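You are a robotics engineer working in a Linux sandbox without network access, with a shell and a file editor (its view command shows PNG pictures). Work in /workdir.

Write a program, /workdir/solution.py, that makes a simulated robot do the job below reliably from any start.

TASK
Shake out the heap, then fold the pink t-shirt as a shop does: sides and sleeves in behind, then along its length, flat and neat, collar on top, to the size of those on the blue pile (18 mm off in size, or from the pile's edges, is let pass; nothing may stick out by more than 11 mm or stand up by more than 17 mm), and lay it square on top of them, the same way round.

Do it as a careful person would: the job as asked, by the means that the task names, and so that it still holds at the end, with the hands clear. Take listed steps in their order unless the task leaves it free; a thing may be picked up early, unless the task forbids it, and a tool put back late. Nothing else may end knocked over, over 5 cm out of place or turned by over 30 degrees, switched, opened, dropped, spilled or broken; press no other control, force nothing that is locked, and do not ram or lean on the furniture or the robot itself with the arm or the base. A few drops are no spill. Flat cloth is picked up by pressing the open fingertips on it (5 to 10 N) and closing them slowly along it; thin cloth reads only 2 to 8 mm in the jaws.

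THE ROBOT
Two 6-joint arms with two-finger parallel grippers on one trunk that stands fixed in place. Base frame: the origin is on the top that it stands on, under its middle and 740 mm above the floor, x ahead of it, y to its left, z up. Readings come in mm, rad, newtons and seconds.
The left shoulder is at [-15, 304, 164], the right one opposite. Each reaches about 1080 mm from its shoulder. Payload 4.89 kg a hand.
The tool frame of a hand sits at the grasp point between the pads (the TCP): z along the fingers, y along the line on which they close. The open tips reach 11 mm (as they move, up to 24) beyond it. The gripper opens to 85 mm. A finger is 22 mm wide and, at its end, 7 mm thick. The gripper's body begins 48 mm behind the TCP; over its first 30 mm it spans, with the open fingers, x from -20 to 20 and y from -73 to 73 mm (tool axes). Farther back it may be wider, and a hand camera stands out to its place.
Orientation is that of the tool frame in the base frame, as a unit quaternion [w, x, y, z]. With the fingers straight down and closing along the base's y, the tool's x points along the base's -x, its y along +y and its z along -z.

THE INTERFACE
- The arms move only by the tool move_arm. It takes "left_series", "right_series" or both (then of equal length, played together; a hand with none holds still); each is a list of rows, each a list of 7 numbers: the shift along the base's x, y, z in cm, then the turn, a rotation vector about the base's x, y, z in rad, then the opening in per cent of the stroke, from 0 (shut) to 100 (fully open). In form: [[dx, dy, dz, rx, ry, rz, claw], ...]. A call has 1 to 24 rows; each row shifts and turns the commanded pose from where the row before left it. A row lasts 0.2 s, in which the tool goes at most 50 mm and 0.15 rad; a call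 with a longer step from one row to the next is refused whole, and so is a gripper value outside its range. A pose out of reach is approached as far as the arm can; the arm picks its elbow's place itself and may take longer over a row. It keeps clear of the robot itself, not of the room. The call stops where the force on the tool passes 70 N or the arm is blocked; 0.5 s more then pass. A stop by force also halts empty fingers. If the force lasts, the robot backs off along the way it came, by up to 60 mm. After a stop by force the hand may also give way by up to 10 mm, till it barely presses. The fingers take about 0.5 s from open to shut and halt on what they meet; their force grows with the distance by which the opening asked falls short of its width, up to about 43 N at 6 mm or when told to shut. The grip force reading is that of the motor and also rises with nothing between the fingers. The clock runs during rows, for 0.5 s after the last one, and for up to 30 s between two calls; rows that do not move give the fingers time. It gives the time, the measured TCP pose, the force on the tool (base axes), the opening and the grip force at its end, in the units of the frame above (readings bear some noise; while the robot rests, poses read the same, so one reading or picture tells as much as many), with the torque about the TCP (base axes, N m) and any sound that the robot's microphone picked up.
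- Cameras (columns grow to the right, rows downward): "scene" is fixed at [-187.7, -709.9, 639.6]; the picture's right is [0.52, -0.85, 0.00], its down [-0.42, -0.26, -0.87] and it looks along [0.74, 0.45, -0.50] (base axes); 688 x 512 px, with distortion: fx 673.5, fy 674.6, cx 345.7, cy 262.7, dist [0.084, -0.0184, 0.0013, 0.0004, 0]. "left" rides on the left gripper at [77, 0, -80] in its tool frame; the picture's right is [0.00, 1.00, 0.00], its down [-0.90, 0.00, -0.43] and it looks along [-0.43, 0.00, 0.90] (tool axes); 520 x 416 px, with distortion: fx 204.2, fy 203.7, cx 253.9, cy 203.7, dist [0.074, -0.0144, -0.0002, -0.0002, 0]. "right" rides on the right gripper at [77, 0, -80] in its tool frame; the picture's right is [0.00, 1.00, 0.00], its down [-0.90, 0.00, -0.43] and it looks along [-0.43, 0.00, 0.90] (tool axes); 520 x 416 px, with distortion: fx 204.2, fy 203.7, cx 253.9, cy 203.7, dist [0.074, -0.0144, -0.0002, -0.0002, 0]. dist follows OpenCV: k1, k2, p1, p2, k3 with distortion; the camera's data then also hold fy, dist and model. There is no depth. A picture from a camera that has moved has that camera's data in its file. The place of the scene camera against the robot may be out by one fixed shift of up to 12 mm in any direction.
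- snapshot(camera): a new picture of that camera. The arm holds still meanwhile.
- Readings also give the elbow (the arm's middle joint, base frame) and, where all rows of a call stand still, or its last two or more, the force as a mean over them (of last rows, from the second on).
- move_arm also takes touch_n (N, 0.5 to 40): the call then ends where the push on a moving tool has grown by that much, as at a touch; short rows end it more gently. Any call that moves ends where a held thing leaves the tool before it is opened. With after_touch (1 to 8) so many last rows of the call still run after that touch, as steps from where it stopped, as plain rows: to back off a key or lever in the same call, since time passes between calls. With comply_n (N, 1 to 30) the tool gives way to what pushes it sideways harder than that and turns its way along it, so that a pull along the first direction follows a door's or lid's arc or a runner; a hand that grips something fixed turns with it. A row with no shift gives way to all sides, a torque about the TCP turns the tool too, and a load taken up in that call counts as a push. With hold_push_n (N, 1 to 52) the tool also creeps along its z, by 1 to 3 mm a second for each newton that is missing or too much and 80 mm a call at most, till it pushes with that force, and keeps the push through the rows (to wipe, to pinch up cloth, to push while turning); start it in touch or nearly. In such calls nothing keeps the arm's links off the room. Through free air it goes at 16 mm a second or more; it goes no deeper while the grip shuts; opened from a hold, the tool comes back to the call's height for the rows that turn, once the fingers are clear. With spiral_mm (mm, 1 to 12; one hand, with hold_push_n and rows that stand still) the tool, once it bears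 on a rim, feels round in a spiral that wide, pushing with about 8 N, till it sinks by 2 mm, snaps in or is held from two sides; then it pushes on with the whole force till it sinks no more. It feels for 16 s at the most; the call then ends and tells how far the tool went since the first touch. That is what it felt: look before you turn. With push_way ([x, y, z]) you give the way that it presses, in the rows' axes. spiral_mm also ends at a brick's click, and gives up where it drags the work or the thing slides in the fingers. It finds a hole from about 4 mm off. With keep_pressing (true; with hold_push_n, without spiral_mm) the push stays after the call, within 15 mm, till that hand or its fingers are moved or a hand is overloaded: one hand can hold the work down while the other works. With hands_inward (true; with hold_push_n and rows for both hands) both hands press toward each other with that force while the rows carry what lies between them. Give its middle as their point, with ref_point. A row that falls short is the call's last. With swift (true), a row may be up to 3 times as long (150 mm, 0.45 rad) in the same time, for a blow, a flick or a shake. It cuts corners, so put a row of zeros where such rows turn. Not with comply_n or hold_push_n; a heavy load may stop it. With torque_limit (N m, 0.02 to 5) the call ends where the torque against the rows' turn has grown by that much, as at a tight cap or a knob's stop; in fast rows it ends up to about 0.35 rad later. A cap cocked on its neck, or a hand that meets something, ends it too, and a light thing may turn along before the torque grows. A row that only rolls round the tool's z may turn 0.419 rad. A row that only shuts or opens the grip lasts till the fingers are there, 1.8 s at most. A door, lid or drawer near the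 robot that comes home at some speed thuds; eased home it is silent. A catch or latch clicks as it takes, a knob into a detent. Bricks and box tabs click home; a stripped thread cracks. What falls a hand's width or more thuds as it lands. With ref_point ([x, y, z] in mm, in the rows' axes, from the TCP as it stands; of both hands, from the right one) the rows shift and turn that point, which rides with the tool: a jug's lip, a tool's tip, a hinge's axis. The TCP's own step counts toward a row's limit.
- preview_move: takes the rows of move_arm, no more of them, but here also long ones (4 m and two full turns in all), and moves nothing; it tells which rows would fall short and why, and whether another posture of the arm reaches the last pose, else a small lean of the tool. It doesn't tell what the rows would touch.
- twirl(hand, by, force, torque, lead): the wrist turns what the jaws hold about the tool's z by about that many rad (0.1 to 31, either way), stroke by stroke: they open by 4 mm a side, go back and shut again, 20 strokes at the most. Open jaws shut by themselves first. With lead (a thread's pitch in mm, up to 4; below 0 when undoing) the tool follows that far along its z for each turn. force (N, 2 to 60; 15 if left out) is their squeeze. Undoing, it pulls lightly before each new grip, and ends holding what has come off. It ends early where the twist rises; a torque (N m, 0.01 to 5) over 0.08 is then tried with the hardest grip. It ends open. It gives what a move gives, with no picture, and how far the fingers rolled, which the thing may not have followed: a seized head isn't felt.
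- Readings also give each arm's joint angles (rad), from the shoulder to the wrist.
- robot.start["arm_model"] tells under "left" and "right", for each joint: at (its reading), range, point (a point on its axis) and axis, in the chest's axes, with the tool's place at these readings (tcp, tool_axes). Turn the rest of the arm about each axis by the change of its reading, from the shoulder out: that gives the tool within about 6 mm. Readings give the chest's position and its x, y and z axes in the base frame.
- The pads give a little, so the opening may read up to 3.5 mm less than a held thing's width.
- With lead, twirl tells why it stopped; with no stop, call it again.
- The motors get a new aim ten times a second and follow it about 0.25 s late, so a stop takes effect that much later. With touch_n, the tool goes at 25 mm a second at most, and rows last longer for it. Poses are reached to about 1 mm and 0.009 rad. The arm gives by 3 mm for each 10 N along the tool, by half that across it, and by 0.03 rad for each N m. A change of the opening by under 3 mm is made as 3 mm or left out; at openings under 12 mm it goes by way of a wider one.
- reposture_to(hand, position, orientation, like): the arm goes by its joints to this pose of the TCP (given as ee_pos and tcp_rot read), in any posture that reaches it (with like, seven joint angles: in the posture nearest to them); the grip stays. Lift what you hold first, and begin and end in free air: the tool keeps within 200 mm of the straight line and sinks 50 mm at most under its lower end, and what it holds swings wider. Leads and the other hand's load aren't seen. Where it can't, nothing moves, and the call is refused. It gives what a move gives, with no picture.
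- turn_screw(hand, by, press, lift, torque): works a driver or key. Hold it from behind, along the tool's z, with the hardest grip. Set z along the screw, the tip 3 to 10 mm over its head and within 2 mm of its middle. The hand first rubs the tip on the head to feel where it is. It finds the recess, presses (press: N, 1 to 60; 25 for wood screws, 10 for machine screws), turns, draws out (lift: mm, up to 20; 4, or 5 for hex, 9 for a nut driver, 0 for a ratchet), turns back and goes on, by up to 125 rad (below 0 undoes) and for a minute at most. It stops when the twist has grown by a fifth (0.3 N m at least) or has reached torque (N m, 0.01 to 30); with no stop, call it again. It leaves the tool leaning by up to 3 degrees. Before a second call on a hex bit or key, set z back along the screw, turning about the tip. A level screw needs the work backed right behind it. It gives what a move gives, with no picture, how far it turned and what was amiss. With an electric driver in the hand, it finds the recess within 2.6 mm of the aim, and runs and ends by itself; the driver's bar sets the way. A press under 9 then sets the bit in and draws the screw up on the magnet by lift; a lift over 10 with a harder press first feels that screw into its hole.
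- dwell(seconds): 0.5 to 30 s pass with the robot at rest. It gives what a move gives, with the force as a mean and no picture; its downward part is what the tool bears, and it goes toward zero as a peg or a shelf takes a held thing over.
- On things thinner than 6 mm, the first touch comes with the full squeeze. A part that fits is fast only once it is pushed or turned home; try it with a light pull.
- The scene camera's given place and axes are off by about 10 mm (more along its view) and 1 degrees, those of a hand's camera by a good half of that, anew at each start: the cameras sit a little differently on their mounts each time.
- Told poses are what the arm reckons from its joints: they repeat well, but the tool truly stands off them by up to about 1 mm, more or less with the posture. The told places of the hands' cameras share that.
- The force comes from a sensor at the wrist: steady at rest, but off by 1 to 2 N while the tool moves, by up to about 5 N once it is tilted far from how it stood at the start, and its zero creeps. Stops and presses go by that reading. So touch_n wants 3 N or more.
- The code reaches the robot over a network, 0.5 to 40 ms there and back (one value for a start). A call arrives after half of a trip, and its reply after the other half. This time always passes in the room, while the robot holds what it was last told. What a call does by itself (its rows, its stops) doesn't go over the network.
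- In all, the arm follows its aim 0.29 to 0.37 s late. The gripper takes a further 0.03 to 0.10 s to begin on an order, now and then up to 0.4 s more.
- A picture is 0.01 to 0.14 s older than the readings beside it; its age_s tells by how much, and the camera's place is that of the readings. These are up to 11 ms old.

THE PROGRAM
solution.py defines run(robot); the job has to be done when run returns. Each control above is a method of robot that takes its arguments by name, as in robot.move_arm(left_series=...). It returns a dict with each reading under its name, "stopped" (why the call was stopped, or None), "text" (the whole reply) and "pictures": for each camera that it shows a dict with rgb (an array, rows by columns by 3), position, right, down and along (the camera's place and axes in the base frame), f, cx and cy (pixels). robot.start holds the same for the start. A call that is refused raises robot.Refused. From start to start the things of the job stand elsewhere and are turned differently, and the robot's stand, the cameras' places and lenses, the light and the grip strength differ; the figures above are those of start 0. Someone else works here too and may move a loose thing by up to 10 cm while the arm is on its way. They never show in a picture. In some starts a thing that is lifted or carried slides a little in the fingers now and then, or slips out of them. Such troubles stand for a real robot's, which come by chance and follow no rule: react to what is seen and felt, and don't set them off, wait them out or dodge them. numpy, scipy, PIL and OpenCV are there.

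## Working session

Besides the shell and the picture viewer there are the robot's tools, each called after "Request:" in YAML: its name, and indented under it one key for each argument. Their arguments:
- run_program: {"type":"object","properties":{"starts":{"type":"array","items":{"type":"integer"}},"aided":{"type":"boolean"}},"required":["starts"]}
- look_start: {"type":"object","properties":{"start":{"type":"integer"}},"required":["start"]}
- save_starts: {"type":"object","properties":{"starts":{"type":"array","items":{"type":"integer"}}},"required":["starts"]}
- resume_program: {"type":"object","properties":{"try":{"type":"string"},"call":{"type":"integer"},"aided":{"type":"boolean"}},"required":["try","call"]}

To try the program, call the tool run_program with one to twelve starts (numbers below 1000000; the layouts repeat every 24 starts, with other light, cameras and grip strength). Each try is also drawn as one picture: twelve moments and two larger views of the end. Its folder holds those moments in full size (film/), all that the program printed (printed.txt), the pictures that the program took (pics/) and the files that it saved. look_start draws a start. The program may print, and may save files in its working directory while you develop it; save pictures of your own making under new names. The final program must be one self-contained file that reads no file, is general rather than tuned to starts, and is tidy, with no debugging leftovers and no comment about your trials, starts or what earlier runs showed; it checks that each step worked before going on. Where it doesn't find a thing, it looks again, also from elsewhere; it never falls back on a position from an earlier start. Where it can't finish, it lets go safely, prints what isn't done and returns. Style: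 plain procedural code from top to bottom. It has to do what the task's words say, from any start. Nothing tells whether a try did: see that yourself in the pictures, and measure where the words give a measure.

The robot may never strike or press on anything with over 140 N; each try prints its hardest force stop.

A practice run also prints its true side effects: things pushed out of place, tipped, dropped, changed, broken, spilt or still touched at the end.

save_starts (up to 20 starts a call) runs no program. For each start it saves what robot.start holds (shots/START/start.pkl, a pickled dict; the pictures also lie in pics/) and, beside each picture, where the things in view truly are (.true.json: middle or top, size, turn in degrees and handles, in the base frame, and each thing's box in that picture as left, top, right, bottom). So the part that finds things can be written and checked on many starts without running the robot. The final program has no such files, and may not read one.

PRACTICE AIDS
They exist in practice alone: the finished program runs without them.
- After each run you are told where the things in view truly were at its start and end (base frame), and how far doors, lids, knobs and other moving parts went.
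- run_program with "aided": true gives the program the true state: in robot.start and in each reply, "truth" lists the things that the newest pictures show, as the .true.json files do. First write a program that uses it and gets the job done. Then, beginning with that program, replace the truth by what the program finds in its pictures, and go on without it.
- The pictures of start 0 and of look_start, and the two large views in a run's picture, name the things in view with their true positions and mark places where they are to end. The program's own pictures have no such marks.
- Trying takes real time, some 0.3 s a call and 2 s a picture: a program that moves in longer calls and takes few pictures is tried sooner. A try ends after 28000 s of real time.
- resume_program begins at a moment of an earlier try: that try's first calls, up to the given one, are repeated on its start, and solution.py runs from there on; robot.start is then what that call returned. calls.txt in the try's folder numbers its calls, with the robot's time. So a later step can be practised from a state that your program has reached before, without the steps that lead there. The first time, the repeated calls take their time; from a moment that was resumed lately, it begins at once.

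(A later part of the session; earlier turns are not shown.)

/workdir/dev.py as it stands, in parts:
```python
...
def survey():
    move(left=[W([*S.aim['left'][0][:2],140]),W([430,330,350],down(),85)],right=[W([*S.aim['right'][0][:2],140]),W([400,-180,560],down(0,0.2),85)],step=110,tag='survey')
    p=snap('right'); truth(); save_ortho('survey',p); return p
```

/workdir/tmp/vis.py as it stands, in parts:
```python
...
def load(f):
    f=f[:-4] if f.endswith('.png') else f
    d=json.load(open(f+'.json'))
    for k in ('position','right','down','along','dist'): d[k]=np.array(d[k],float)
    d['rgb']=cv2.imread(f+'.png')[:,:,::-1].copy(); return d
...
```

View /workdir/tmp/m.png

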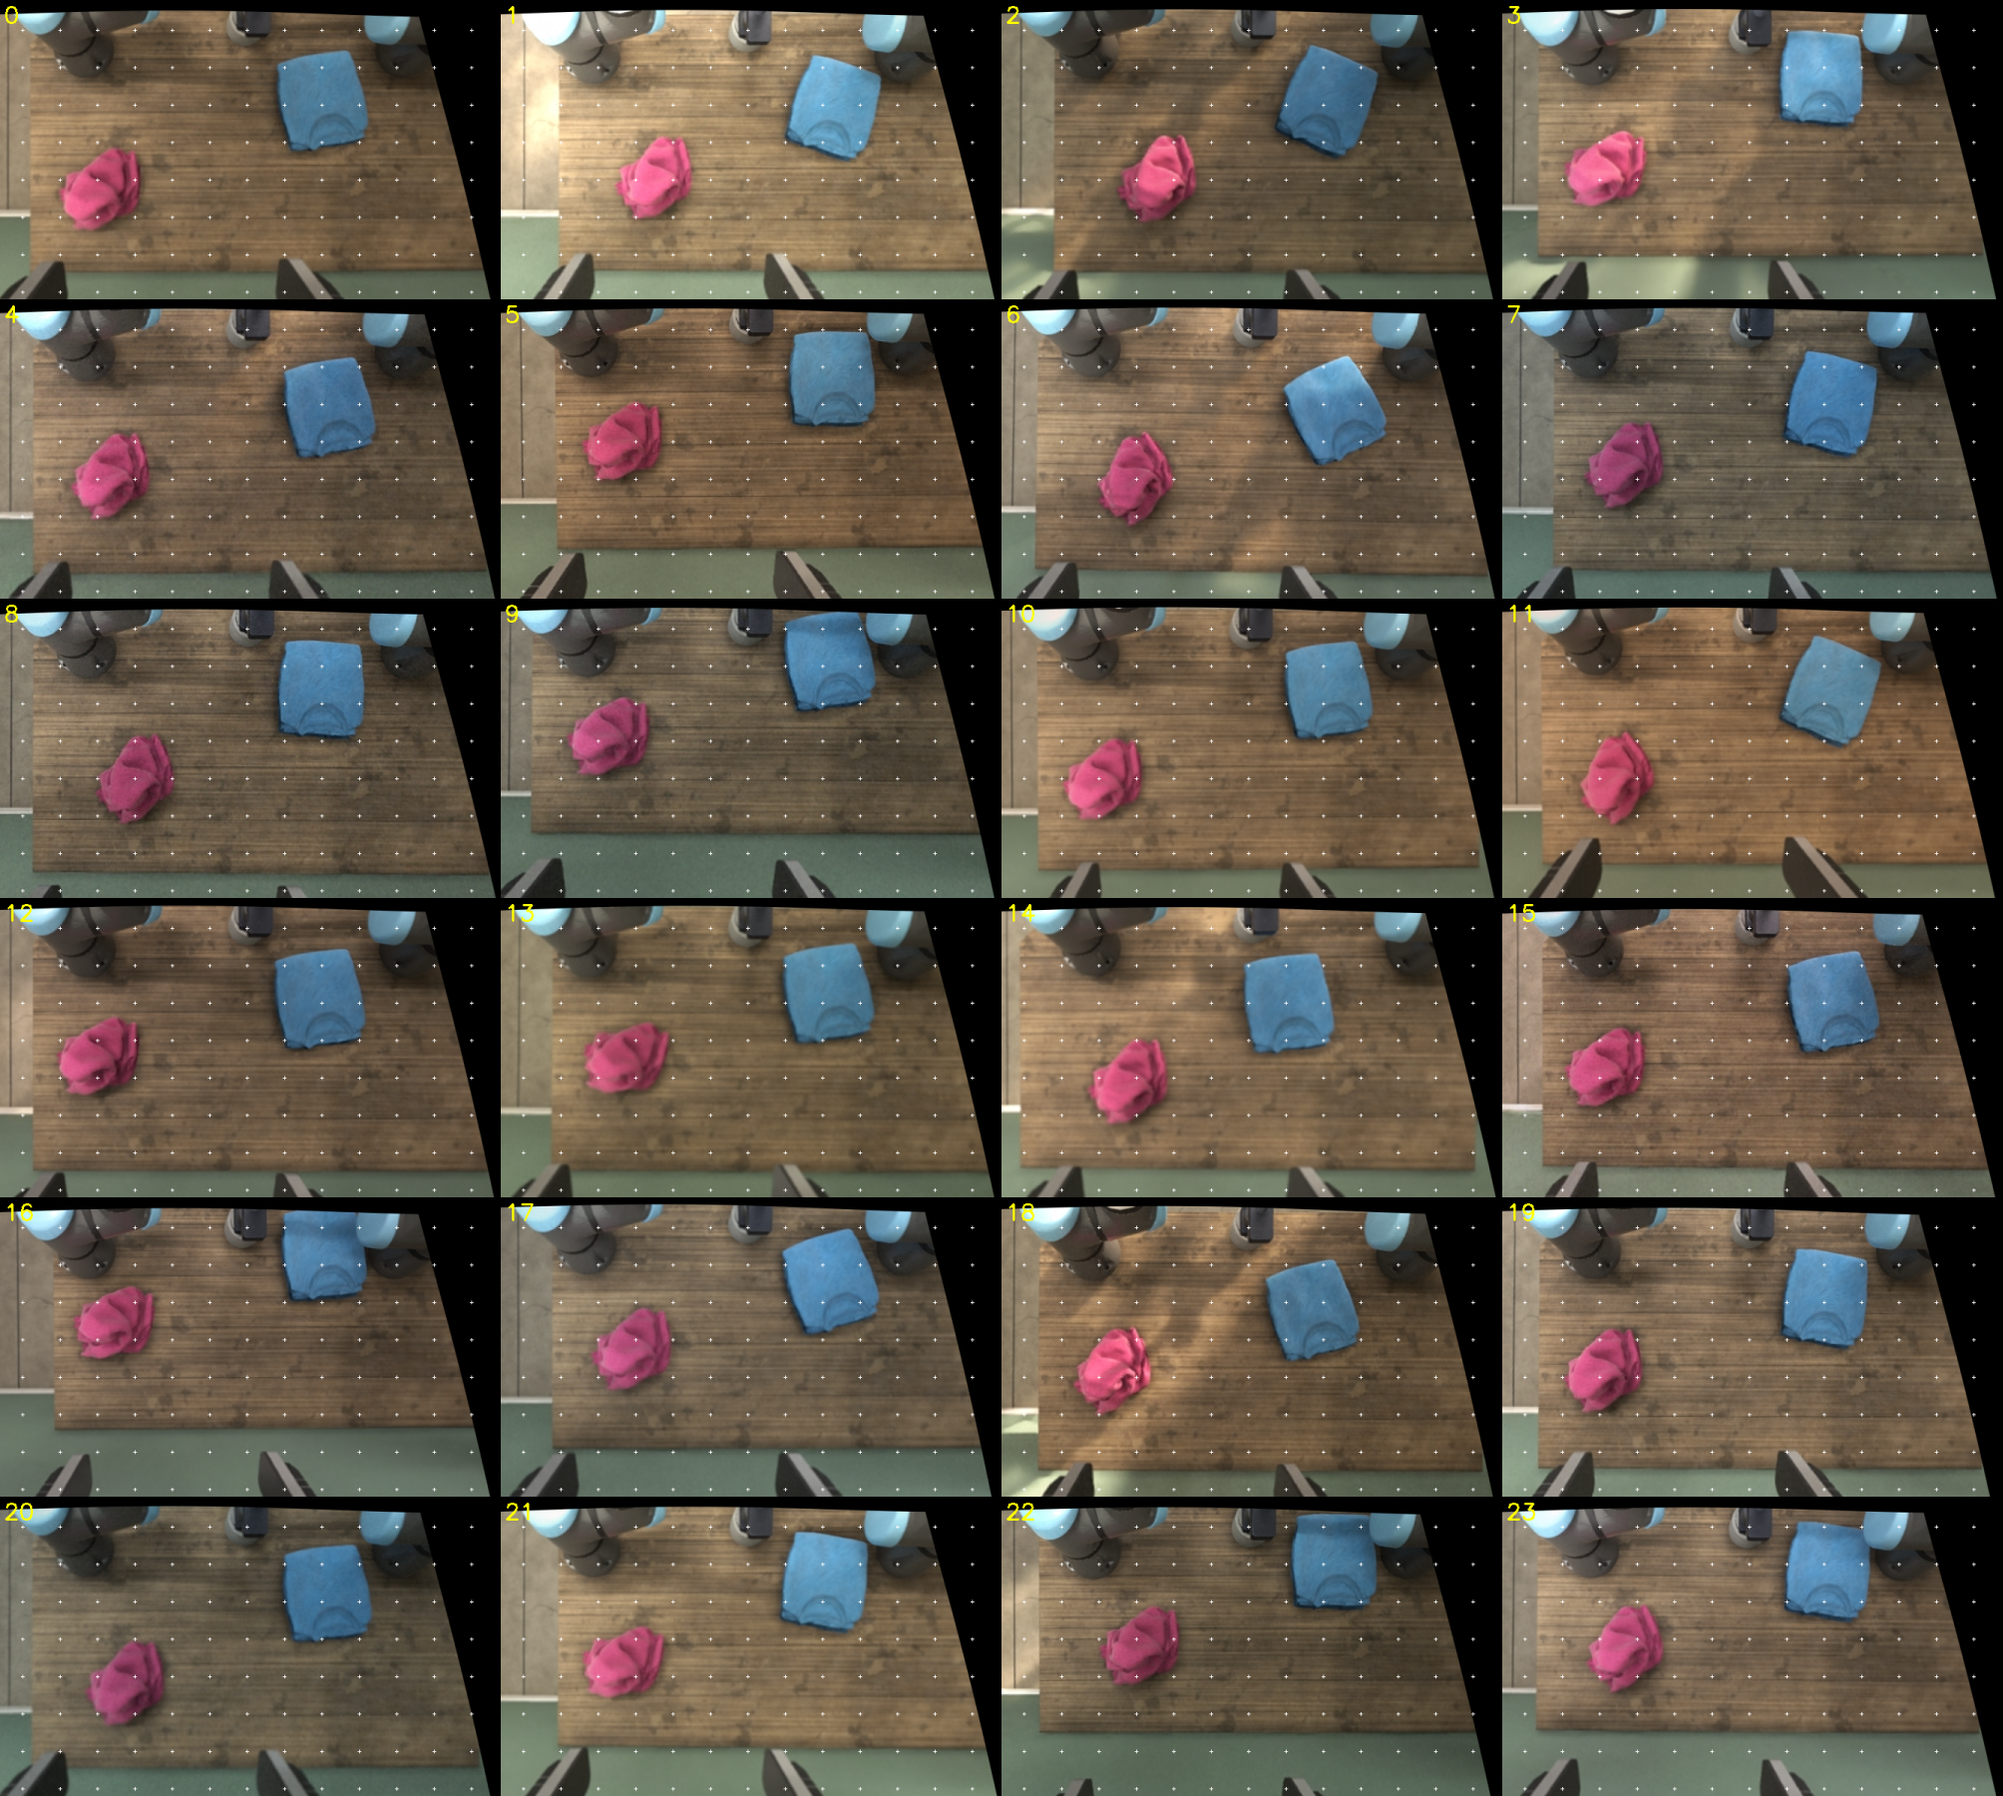

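View /workdir/tmp/m2.png

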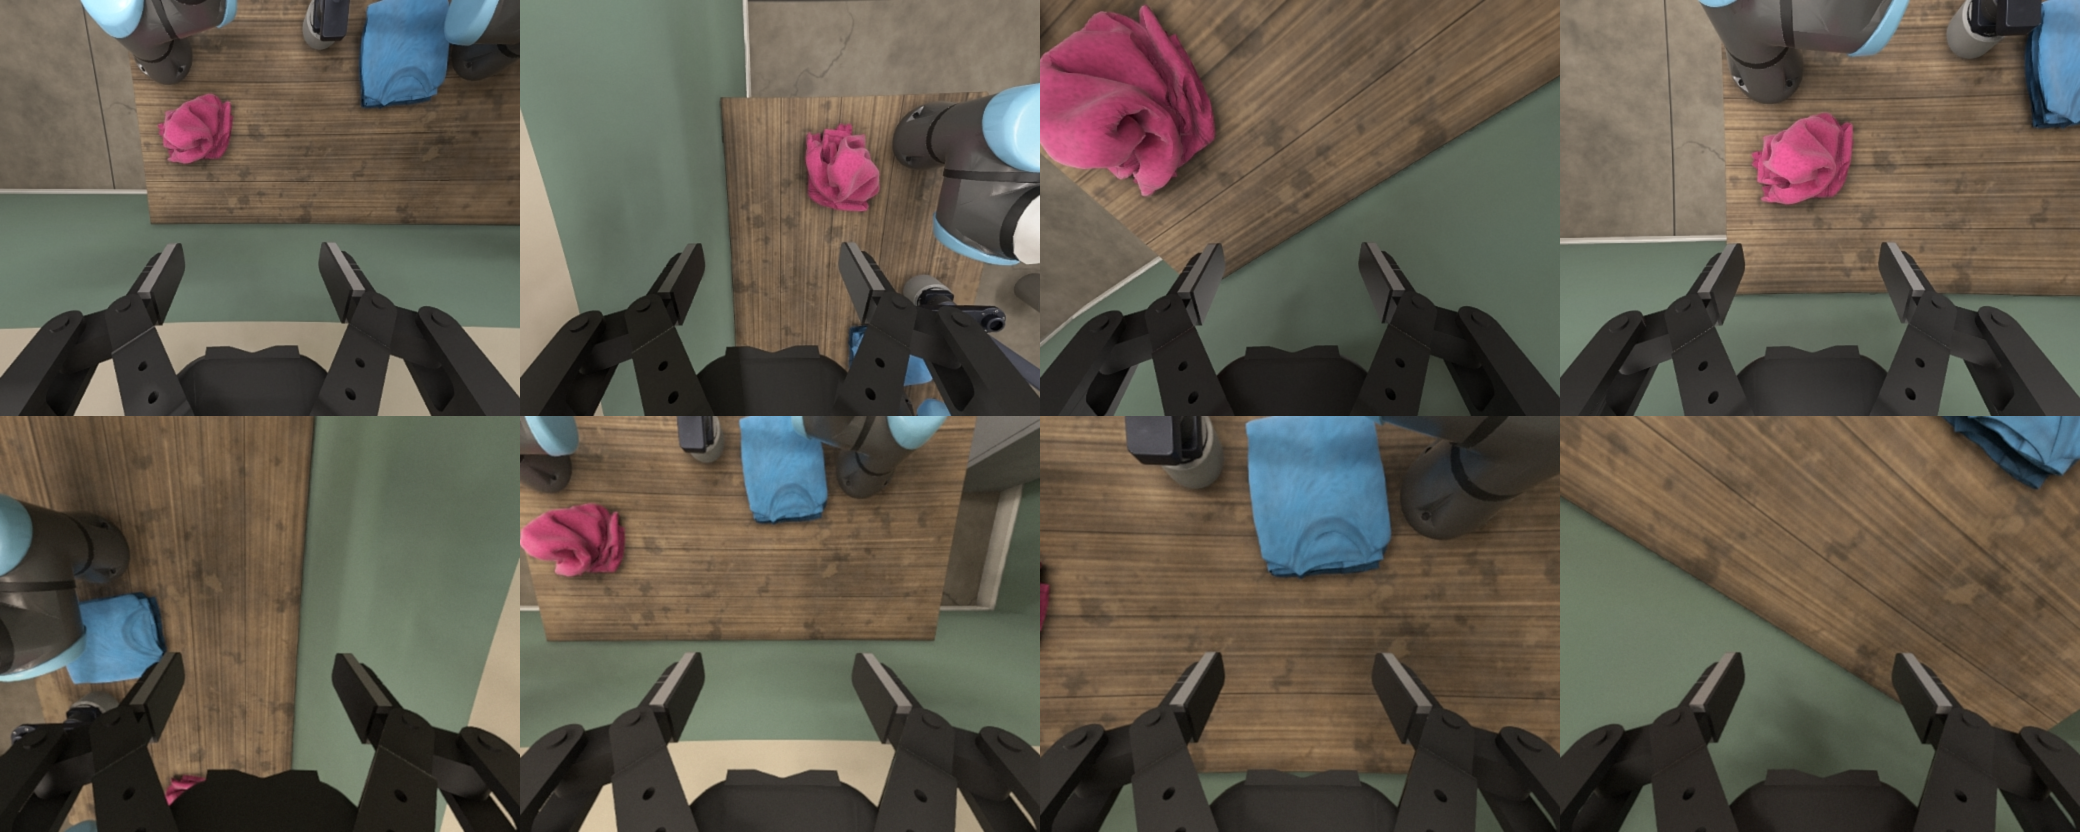

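```bash
cd /workdir; cat > tmp/cal.py <<'E'
import numpy as np, cv2, pickle, glob, time, sys
from scipy.spatial.transform import Rotation as Rot
from scipy.optimize import least_squares
np.set_printoptions(precision=1,suppress=True,linewidth=200)
CELL=2.; ORIGIN=np.array([-140.,-660.])
GRID=np.stack(np.meshgrid(np.arange(ORIGIN[0],760,CELL),np.arange(ORIGIN[1],680,CELL),indexing='ij'),-1)
MOUNT={'left':np.zeros(6),'right':np.zeros(6)}
def camera(pic,mount=None):
    mount=MOUNT[pic['hand']] if mount is None else mount
    axes=np.array([pic['right'],pic['down'],pic['along']])
    return pic['position']+mount[:3]@axes, Rot.from_rotvec(mount[3:]).as_matrix()@axes
def project(pic,points):
    place,axes=camera(pic); q=(points-place)@axes.T
    x,y=q[...,0]/np.maximum(q[...,2],1e-3),q[...,1]/np.maximum(q[...,2],1e-3)
    k1,k2,p1,p2,k3=pic['dist']; r2=np.minimum(x*x+y*y,3.5); s=1+k1*r2+k2*r2**2+k3*r2**3
    return np.stack([pic['f']*(x*s+2*p1*x*y+p2*(r2+2*x*x))+pic['cx'], pic['fy']*(y*s+p1*(r2+2*y*y)+2*p2*x*y)+pic['cy']],-1)
def from_above(pic,image,z=0.,grid=GRID):
    uv=project(pic,np.dstack([grid,np.full(grid.shape[:2],z)])).astype(np.float32)
    return cv2.remap(image,uv[...,0],uv[...,1],cv2.INTER_LINEAR)
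def colours(pic):
    f=cv2.GaussianBlur(pic['rgb'].astype(np.float32),(0,0),0.7)
    r,g,b=cv2.split(f); total=r+g+b+30
    return (r+b-2*g)/total,(b-r)/total,(r-g)/total
def finger_free(pic):
    rows,cols=pic['rgb'].shape[:2]; m=np.zeros((rows,cols),np.float32); m[2:int(pic['cy'])+25,2:-2]=1; return m
def calibrate(pics):
    views=[]
    for pic in pics:
        pink,blue,warm=colours(pic)
        seen=from_above(pic,finger_free(pic)*(pink<0.1)*(blue<0.05))>0.99
        grey=np.log(from_above(pic,pic['rgb'].astype(np.float32).sum(2))+30)
        detail=cv2.GaussianBlur(grey,(0,0),1.2)-cv2.GaussianBlur(grey,(0,0),5)
        views.append((detail,cv2.erode(seen.astype(np.uint8),np.ones((49,49),np.uint8))>0))
    matches=[]; half,search=20,16
    for i,(a,ok_a) in enumerate(views):
        for j,(b,ok_b) in enumerate(views[:i]):
            found=[]
            for r in range(90,a.shape[0]-half-search,24):
                for c in range(half+search,a.shape[1]-half-search,24):
                    if not(ok_a[r,c] and ok_b[r,c]): continue
                    k=half+search
                    score=cv2.matchTemplate(b[r-k:r+k+1,c-k:c+k+1],a[r-half:r+half+1,c-half:c+half+1],cv2.TM_CCOEFF_NORMED)
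                    u,v=np.unravel_index(score.argmax(),score.shape)
                    if score[u,v]<0.7 or min(u,v)<1 or max(u,v)>2*search-1: continue
                    s=score[u-1:u+2,v-1:v+2].astype(float)
                    grad=np.array([s[2,1]-s[0,1],s[1,2]-s[1,0]])/2
                    mix=(s[2,2]+s[0,0]-s[0,2]-s[2,0])/4
                    hess=np.array([[s[2,1]+s[0,1]-2*s[1,1],mix],[mix,s[1,2]+s[1,0]-2*s[1,1]]])
                    if np.linalg.eigvalsh(hess).max()>-0.01: continue
                    shift=np.array([u,v])-search-np.linalg.solve(hess,grad)
                    found.append([*GRID[r,c],0,*(GRID[r,c]+shift*CELL),0])
            if found:
                found=np.array(found); rays=[]
                for k,pts in((i,found[:,:3]),(j,found[:,3:])):
                    place,axes=camera(pics[k]); rays.append((pics[k],(pts-place)@axes.T))
                matches.append(rays)
    scale=np.array([5,5,5,.01,.01,.01])
    def errors(x):
        mounts={'left':x[:6]*scale,'right':x[6:]*scale}; out=[x*0.7]
        for pair in matches:
            hits=[]
            for pic,rays in pair:
                place,axes=camera(pic,mounts[pic['hand']]); d=rays@axes
                hits.append(place[:2]-d[:,:2]*place[2]/d[:,2:])
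            out.append((hits[0]-hits[1]).ravel())
        return np.concatenate(out)
    x=least_squares(errors,np.zeros(12),loss='soft_l1').x
    x=least_squares(errors,x,loss='cauchy').x
    MOUNT.update(left=x[:6]*scale,right=x[6:]*scale)
    e=errors(x)[12:]; e0=errors(x*0)[12:]
    return len(e)//2,np.median(np.abs(e0)),np.median(np.abs(e))
def data(s): return pickle.load(open(glob.glob(f'/workdir/runs/01[01]_start{s}/survey.pkl')[0],'rb'))
if __name__=='__main__':
    out={}
    for s in range(24):
        P,T=data(s); MOUNT.update(left=np.zeros(6),right=np.zeros(6)); t=time.time()
        r=calibrate(P); r2=calibrate(P); out[s]=dict(MOUNT)
        print(s,np.array(r),np.array(r2),'%.1fs'%(time.time()-t),*[np.r_[m[:3],np.degrees(m[3:])] for m in MOUNT.values()])
    pickle.dump(out,open('/workdir/tmp/mounts.pkl','wb'))
E
python3 tmp/cal.py
```

```text
0 [535.    3.7   0.3] [504.    3.7   0.3] 1.3s [-1.8  0.5  5.8  0.5 -0.3  0.5] [ 3.6  1.3 11.7 -0.  -0.3 -0.1]
1 [486.    2.8   0.2] [505.    2.8   0.2] 1.2s [-3.   1.1  0.2 -0.1 -0.1 -0.6] [  1.3   1.2 -12.4  -0.2   0.3  -0. ]
2 [495.    2.3   0.3] [471.    2.3   0.3] 1.3s [-3.5  1.3 -2.9  0.2 -0.4  0.1] [-1.7 -0.9  8.8  0.  -0.2  0.4]
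3 [518.    6.8   0.4] [536.    6.6   0.4] 1.5s [1.2 5.3 2.7 0.2 0.2 0.3] [ 2.6  4.4 -6.9 -1.  -0.  -0. ]
4 [456.    2.7   0.7] [439.    2.7   0.7] 1.3s [-1.4 -2.5 -0.8  0.4 -0.2 -0.5] [ 9.   9.5  7.1 -1.3  0.3 -0.5]
5 [498.    5.    0.9] [494.    5.3   0.8] 1.5s [ -3.1   8.7 -14.3   0.8   0.   -0.1] [-0.9 12.7 -3.5 -0.1  0.3 -0. ]
6 [486.    3.4   0.3] [476.    3.6   0.3] 1.4s [ 4.  -0.4 -8.4  0.8 -0.3 -0.4] [-1.1 -0.2  6.8 -0.1 -0.2  1. ]
7 [438.    5.9   0.3] [426.    6.    0.3] 1.4s [ 7.4 -4.6 12.5 -0.3  0.1 -0.5] [ 5.  -2.5  3.9  0.2 -0.3  0.3]
8 [503.    4.2   0.3] [486.    4.1   0.3] 1.4s [ 0.3 -1.8 -7.3  0.7  0.5 -0.6] [ 5.3 -7.   9.4  0.1  0.1  0.3]
9 [534.    6.3   0.3] [538.    6.3   0.2] 1.3s [-5.2  6.9 -5.6  0.2  0.2 -0. ] [ 3.1  3.3 10.8 -0.3 -0.4  0.3]
10 [522.    4.7   0.3] [537.    4.8   0.3] 1.4s [-2.2  2.8 -0.1  0.1  0.4  0.1] [-7.9 -1.7 -5.8  0.2 -0.6 -0.1]
11 [511.    7.    0.3] [520.    6.8   0.3] 1.4s [ 4.5 -0.1  7.3  0.5 -0.  -0. ] [-1.9  8.2 -2.4  0.5  0.3 -0.1]
12 [483.    7.5   0.3] [462.    7.5   0.3] 1.4s [ 3.8  4.5  5.8  0.8 -0.1  0.1] [ 4.5 -2.5  9.3 -0.   0.1  0.1]
13 [443.    3.    0.3] [442.    3.1   0.2] 1.3s [ 2.2  2.7  0.9 -0.1  0.4 -0.6] [ 2.9 -2.5  6.6 -0.  -0.4  0.2]
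14 [521.    8.8   0.3] [508.    9.2   0.3] 1.5s [ 1.4 -6.   2.6 -0.3 -0.7 -0.6] [ 1.4 -0.9  8.8  0.3  0.5  0.2]
15 [456.    3.7   0.2] [462.    4.    0.2] 1.4s [-0.5 -2.4  5.8 -0.1  0.8  0.2] [-3.2 -1.9 -1.6  0.5  0.4  0.3]
16 [481.    7.    0.3] [525.    7.6   0.3] 1.4s [-3.6  3.6 -3.7  0.3 -0.1  0.2] [  0.7  -2.5 -15.8   0.6  -0.6  -0.2]
17 [461.    4.9   0.3] [440.    5.    0.2] 1.3s [ 2.2 -0.9  0.   0.1  0.6  0.3] [ 0.5  1.4  6.2  0.2 -0.4 -0. ]
18 [439.    4.6   0.3] [452.    4.5   0.2] 1.3s [-8.9 -3.9 -5.5  0.2 -0.6  0.1] [-3.3 -3.7 -5.7 -0.3 -0.3  0.1]
19 [476.    4.5   0.3] [473.    4.4   0.3] 1.5s [-1.   0.8 10.   0.  -0.7  0.3] [-1.5  1.7 -4.7 -0.2 -0.3  0.1]
20 [516.    5.5   0.3] [542.    5.7   0.3] 1.4s [-3.3  0.4 -5.8  0.5  0.5 -0.3] [ 8.3  2.9  0.4 -0.1 -0.2 -0. ]
21 [473.    3.    0.2] [501.    3.    0.2] 1.5s [  0.9   8.2 -11.3  -0.1  -0.5   0. ] [ 4.5  1.3 -9.8  0.4  0.3  0.3]
22 [503.    2.5   0.5] [533.    2.6   0.5] 1.4s [-4.1  1.6 -9.9 -0.4 -0.3 -0.6] [-1.9 -9.5 -1.3  0.4  0.2 -0. ]
23 [514.    6.1   0.6] [535.    6.1   0.6] 1.6s [-0.6  0.2 -4.6  0.2  0.3 -0.1] [ 7.2  2.4 -6.5 -0.4 -0.1  0.4]
```

```bash
cd /workdir; cat > tmp/pile.py <<'E'
import sys; sys.path.insert(0,'/workdir/tmp')
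from cal import *
M=pickle.load(open('/workdir/tmp/mounts.pkl','rb'))
def blue_truth(T):
    D={}
    for t in T:
        for x in t or []:
            if 'blue' in x['name']: D[round(x['centre'][2])]=x
    return D[max(D)],D[min(D)]
if __name__=='__main__':
    rows=[]
    for s in (0,6,11,16):
        P,T=data(s); MOUNT.update(M[s]); top,low=blue_truth(T)
        a=np.radians(top['yaw']+90); u=np.array([np.cos(a),np.sin(a)]); v=np.array([-u[1],u[0]])
        g=np.stack(np.meshgrid(np.arange(-170,170,.75),np.arange(-160,160,.75),indexing='ij'),-1)
        G=np.array(top['centre'][:2])+g[...,:1]*u+g[...,1:]*v
        ims=[]
        for k in (0,3,5):
            im=from_above(P[k],P[k]['rgb'][:,:,::-1].copy(),35,G)
            cv2.rectangle(im,(int((160-107.5)/.75),int((170-122)/.75)),(int((160+107.5)/.75),int((170+122)/.75)),(0,255,255),1)
            ims.append(im)
        rows.append(np.vstack(ims))
    cv2.imwrite('/workdir/tmp/m.png',np.hstack(rows))
E
python3 tmp/pile.py
```

```text
(no output)
```

View /workdir/tmp/m.png

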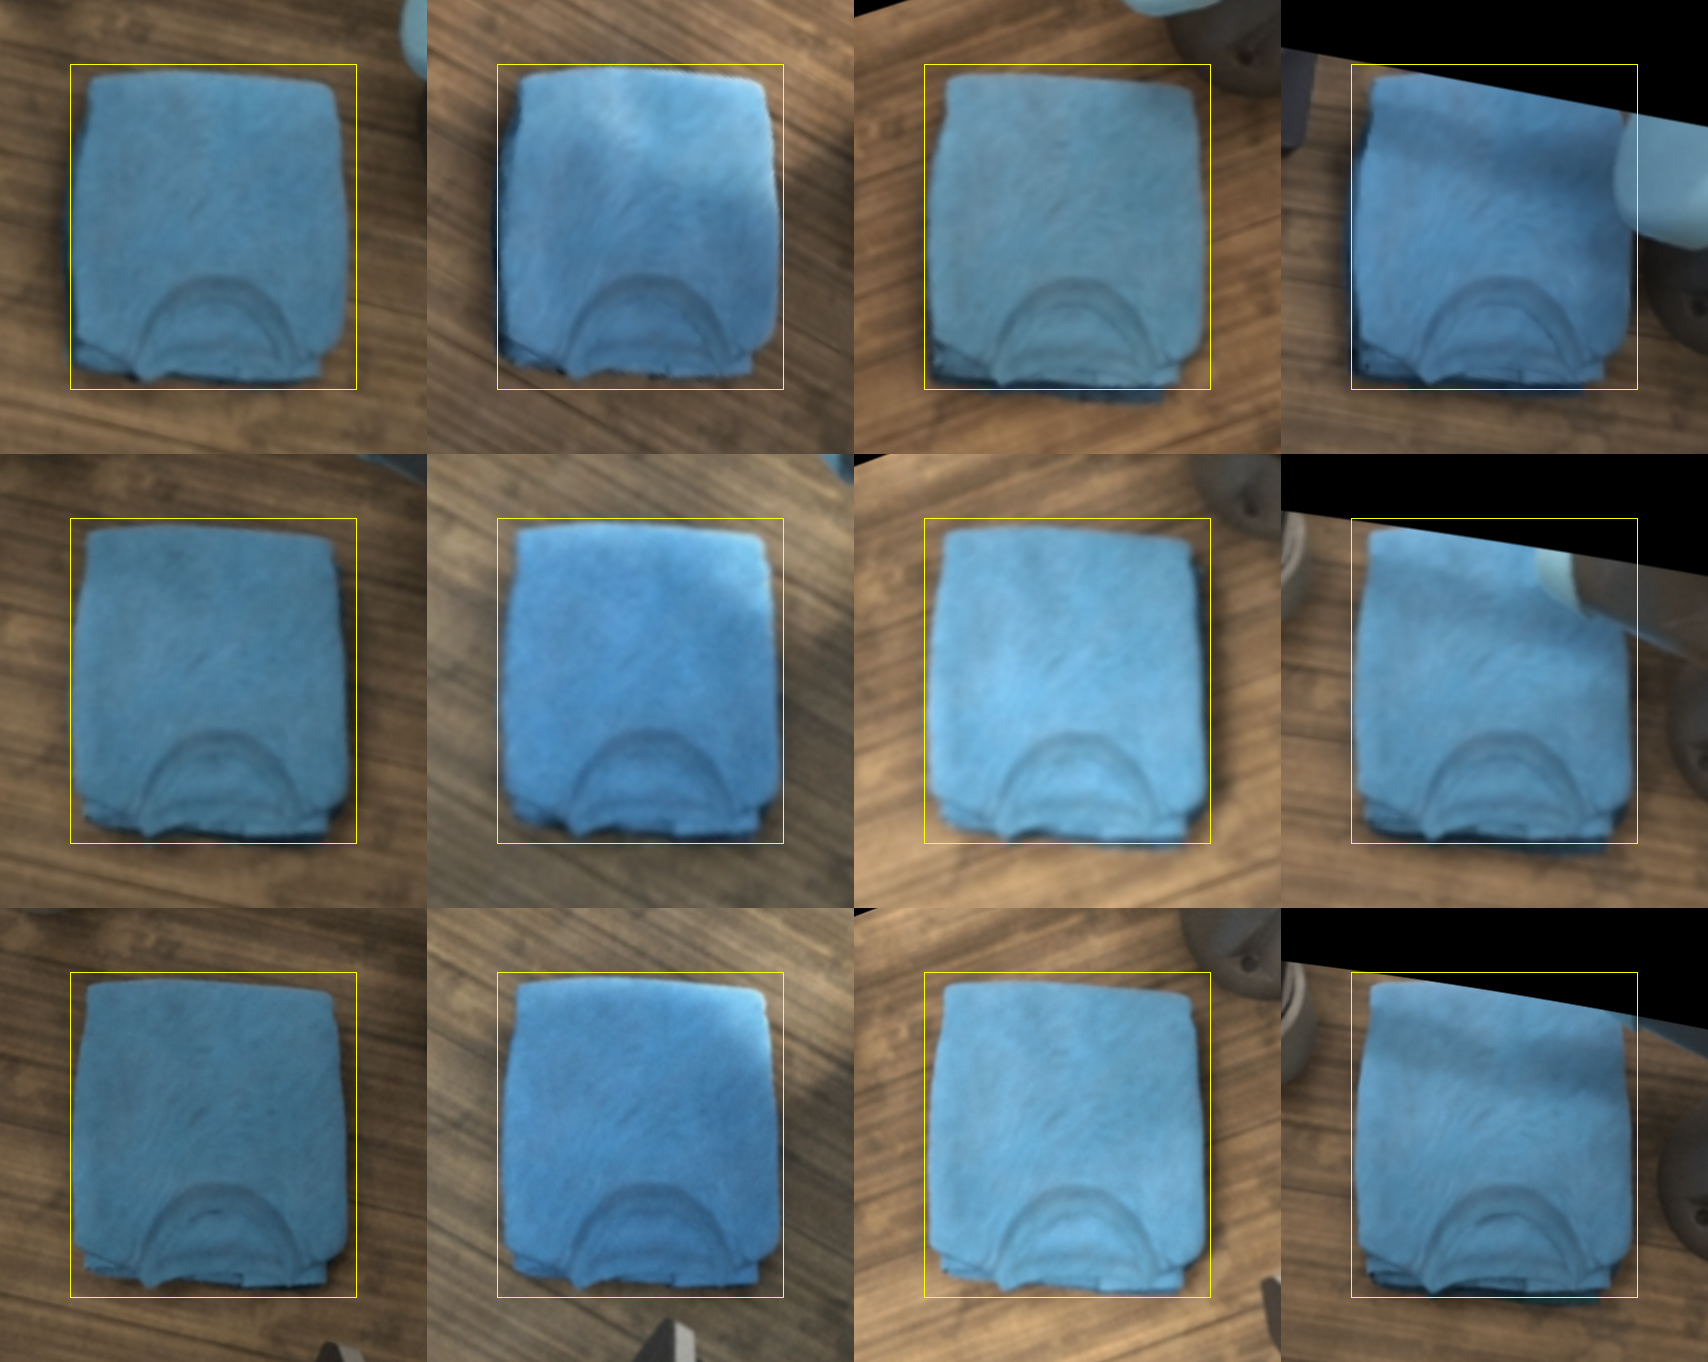

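```bash
cd /workdir; grep -h -o "\['[^]]*\]" runs/00*/printed.txt | sed 's/[0-9]\+/N/g' | sort | uniq -c | sort -rn | cut -c1-420 | head -20; cat > tmp/edge.py <<'E'
import sys; sys.path.insert(0,'/workdir/tmp')
from cal import *
M=pickle.load(open('/workdir/tmp/mounts.pkl','rb'))
def find_wall(pics):
    steps=[]
    for pic in pics:
        warm=cv2.GaussianBlur(from_above(pic,colours(pic)[2]),(0,0),1.5)
        seen=from_above(pic,np.float32((pic['rgb'].sum(2)>0)&(colours(pic)[0]<0.1)))>0.99
        seen=cv2.erode(seen.astype(np.uint8),np.ones((15,15),np.uint8))>0
        step=np.clip(np.roll(warm,3,0)-np.roll(warm,-3,0),-0.05,0.05)*seen
        steps.append(step)
    step=np.mean(steps,0)
    ys=np.arange(-450,450,4.); best=(0,0,0)
    for slope in np.arange(-0.2,0.2,0.004):
        xs=np.arange(420,740,1.)[:,None]+slope*ys
        v=cv2.remap(step,np.broadcast_to((ys-ORIGIN[1])/CELL,xs.shape).astype(np.float32),((xs-ORIGIN[0])/CELL).astype(np.float32),cv2.INTER_LINEAR).mean(1)
        v=np.convolve(v,np.ones(7)/7,'same')
        best=max(best,(v.max(),420+v.argmax(),slope))
    return best
for s in range(24):
    P,T=data(s); MOUNT.update(M[s]); t=time.time()
    print(s,np.round(find_wall([P[0],P[3]]),3).tolist(),np.round(find_wall(P),3).tolist(),round(time.time()-t,2))
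E
python3 tmp/edge.py
```

```text
      8 ['stops so far: N, the hardest at N N']
      7 ['stopped', 'text', 'taken', 'truth', 'pictures']
      4 ['stops so far: N, the hardest at N N', 'stopped in row N (left hand): the force on the tool passed its limit at N N (the readings are from after the stop); the commanded pose is now the measured one']
      2 ['stopped in row N (left hand): the held thing left the tool; the commanded pose is now the measured one']
      2 ['left hand out of reach, approached as far as the arm can: row N (row N: the arm would meet the other arm; short by N.N mm and N.N rad)']
      2 ['a touch in row N; it went on from row N']
      1 ['Refused', 'start']
      1 ['.link', 'solution.py', 'printed.txt', 'pics']
0 [0.046, 642.0, -0.004] [0.034, 643.0, 0.0] 0.44
1 [0.044, 643.0, 0.0] [0.031, 643.0, 0.0] 0.43
2 [0.046, 643.0, 0.0] [0.033, 643.0, 0.0] 0.43
3 [0.049, 595.0, 0.0] [0.035, 595.0, 0.0] 0.42
4 [0.046, 642.0, 0.004] [0.032, 643.0, 0.0] 0.43
5 [0.047, 596.0, -0.004] [0.033, 597.0, -0.008] 0.45
6 [0.044, 641.0, 0.0] [0.032, 641.0, 0.0] 0.42
7 [0.049, 643.0, 0.0] [0.034, 642.0, 0.0] 0.41
8 [0.048, 643.0, 0.0] [0.034, 643.0, 0.0] 0.43
9 [0.05, 544.0, -0.004] [0.036, 544.0, -0.004] 0.44
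10 [0.045, 643.0, -0.004] [0.032, 644.0, -0.004] 0.44
11 [0.043, 643.0, 0.0] [0.031, 643.0, 0.0] 0.42
12 [0.046, 642.0, 0.0] [0.034, 643.0, 0.0] 0.44
13 [0.045, 643.0, 0.0] [0.033, 643.0, 0.0] 0.44
14 [0.049, 643.0, -0.004] [0.035, 643.0, 0.0] 0.44
15 [0.047, 643.0, 0.0] [0.033, 643.0, 0.0] 0.44
16 [0.05, 543.0, 0.0] [0.037, 543.0, 0.0] 0.43
17 [0.05, 593.0, 0.0] [0.037, 593.0, 0.0] 0.43
18 [0.047, 642.0, 0.0] [0.033, 643.0, 0.0] 0.44
19 [0.044, 643.0, 0.0] [0.032, 643.0, 0.0] 0.46
20 [0.045, 644.0, 0.0] [0.032, 643.0, 0.0] 0.43
21 [0.047, 595.0, 0.0] [0.033, 595.0, 0.0] 0.45
22 [0.05, 543.0, 0.0] [0.037, 543.0, 0.0] 0.46
23 [0.05, 543.0, 0.0] [0.037, 544.0, 0.0] 0.46
```

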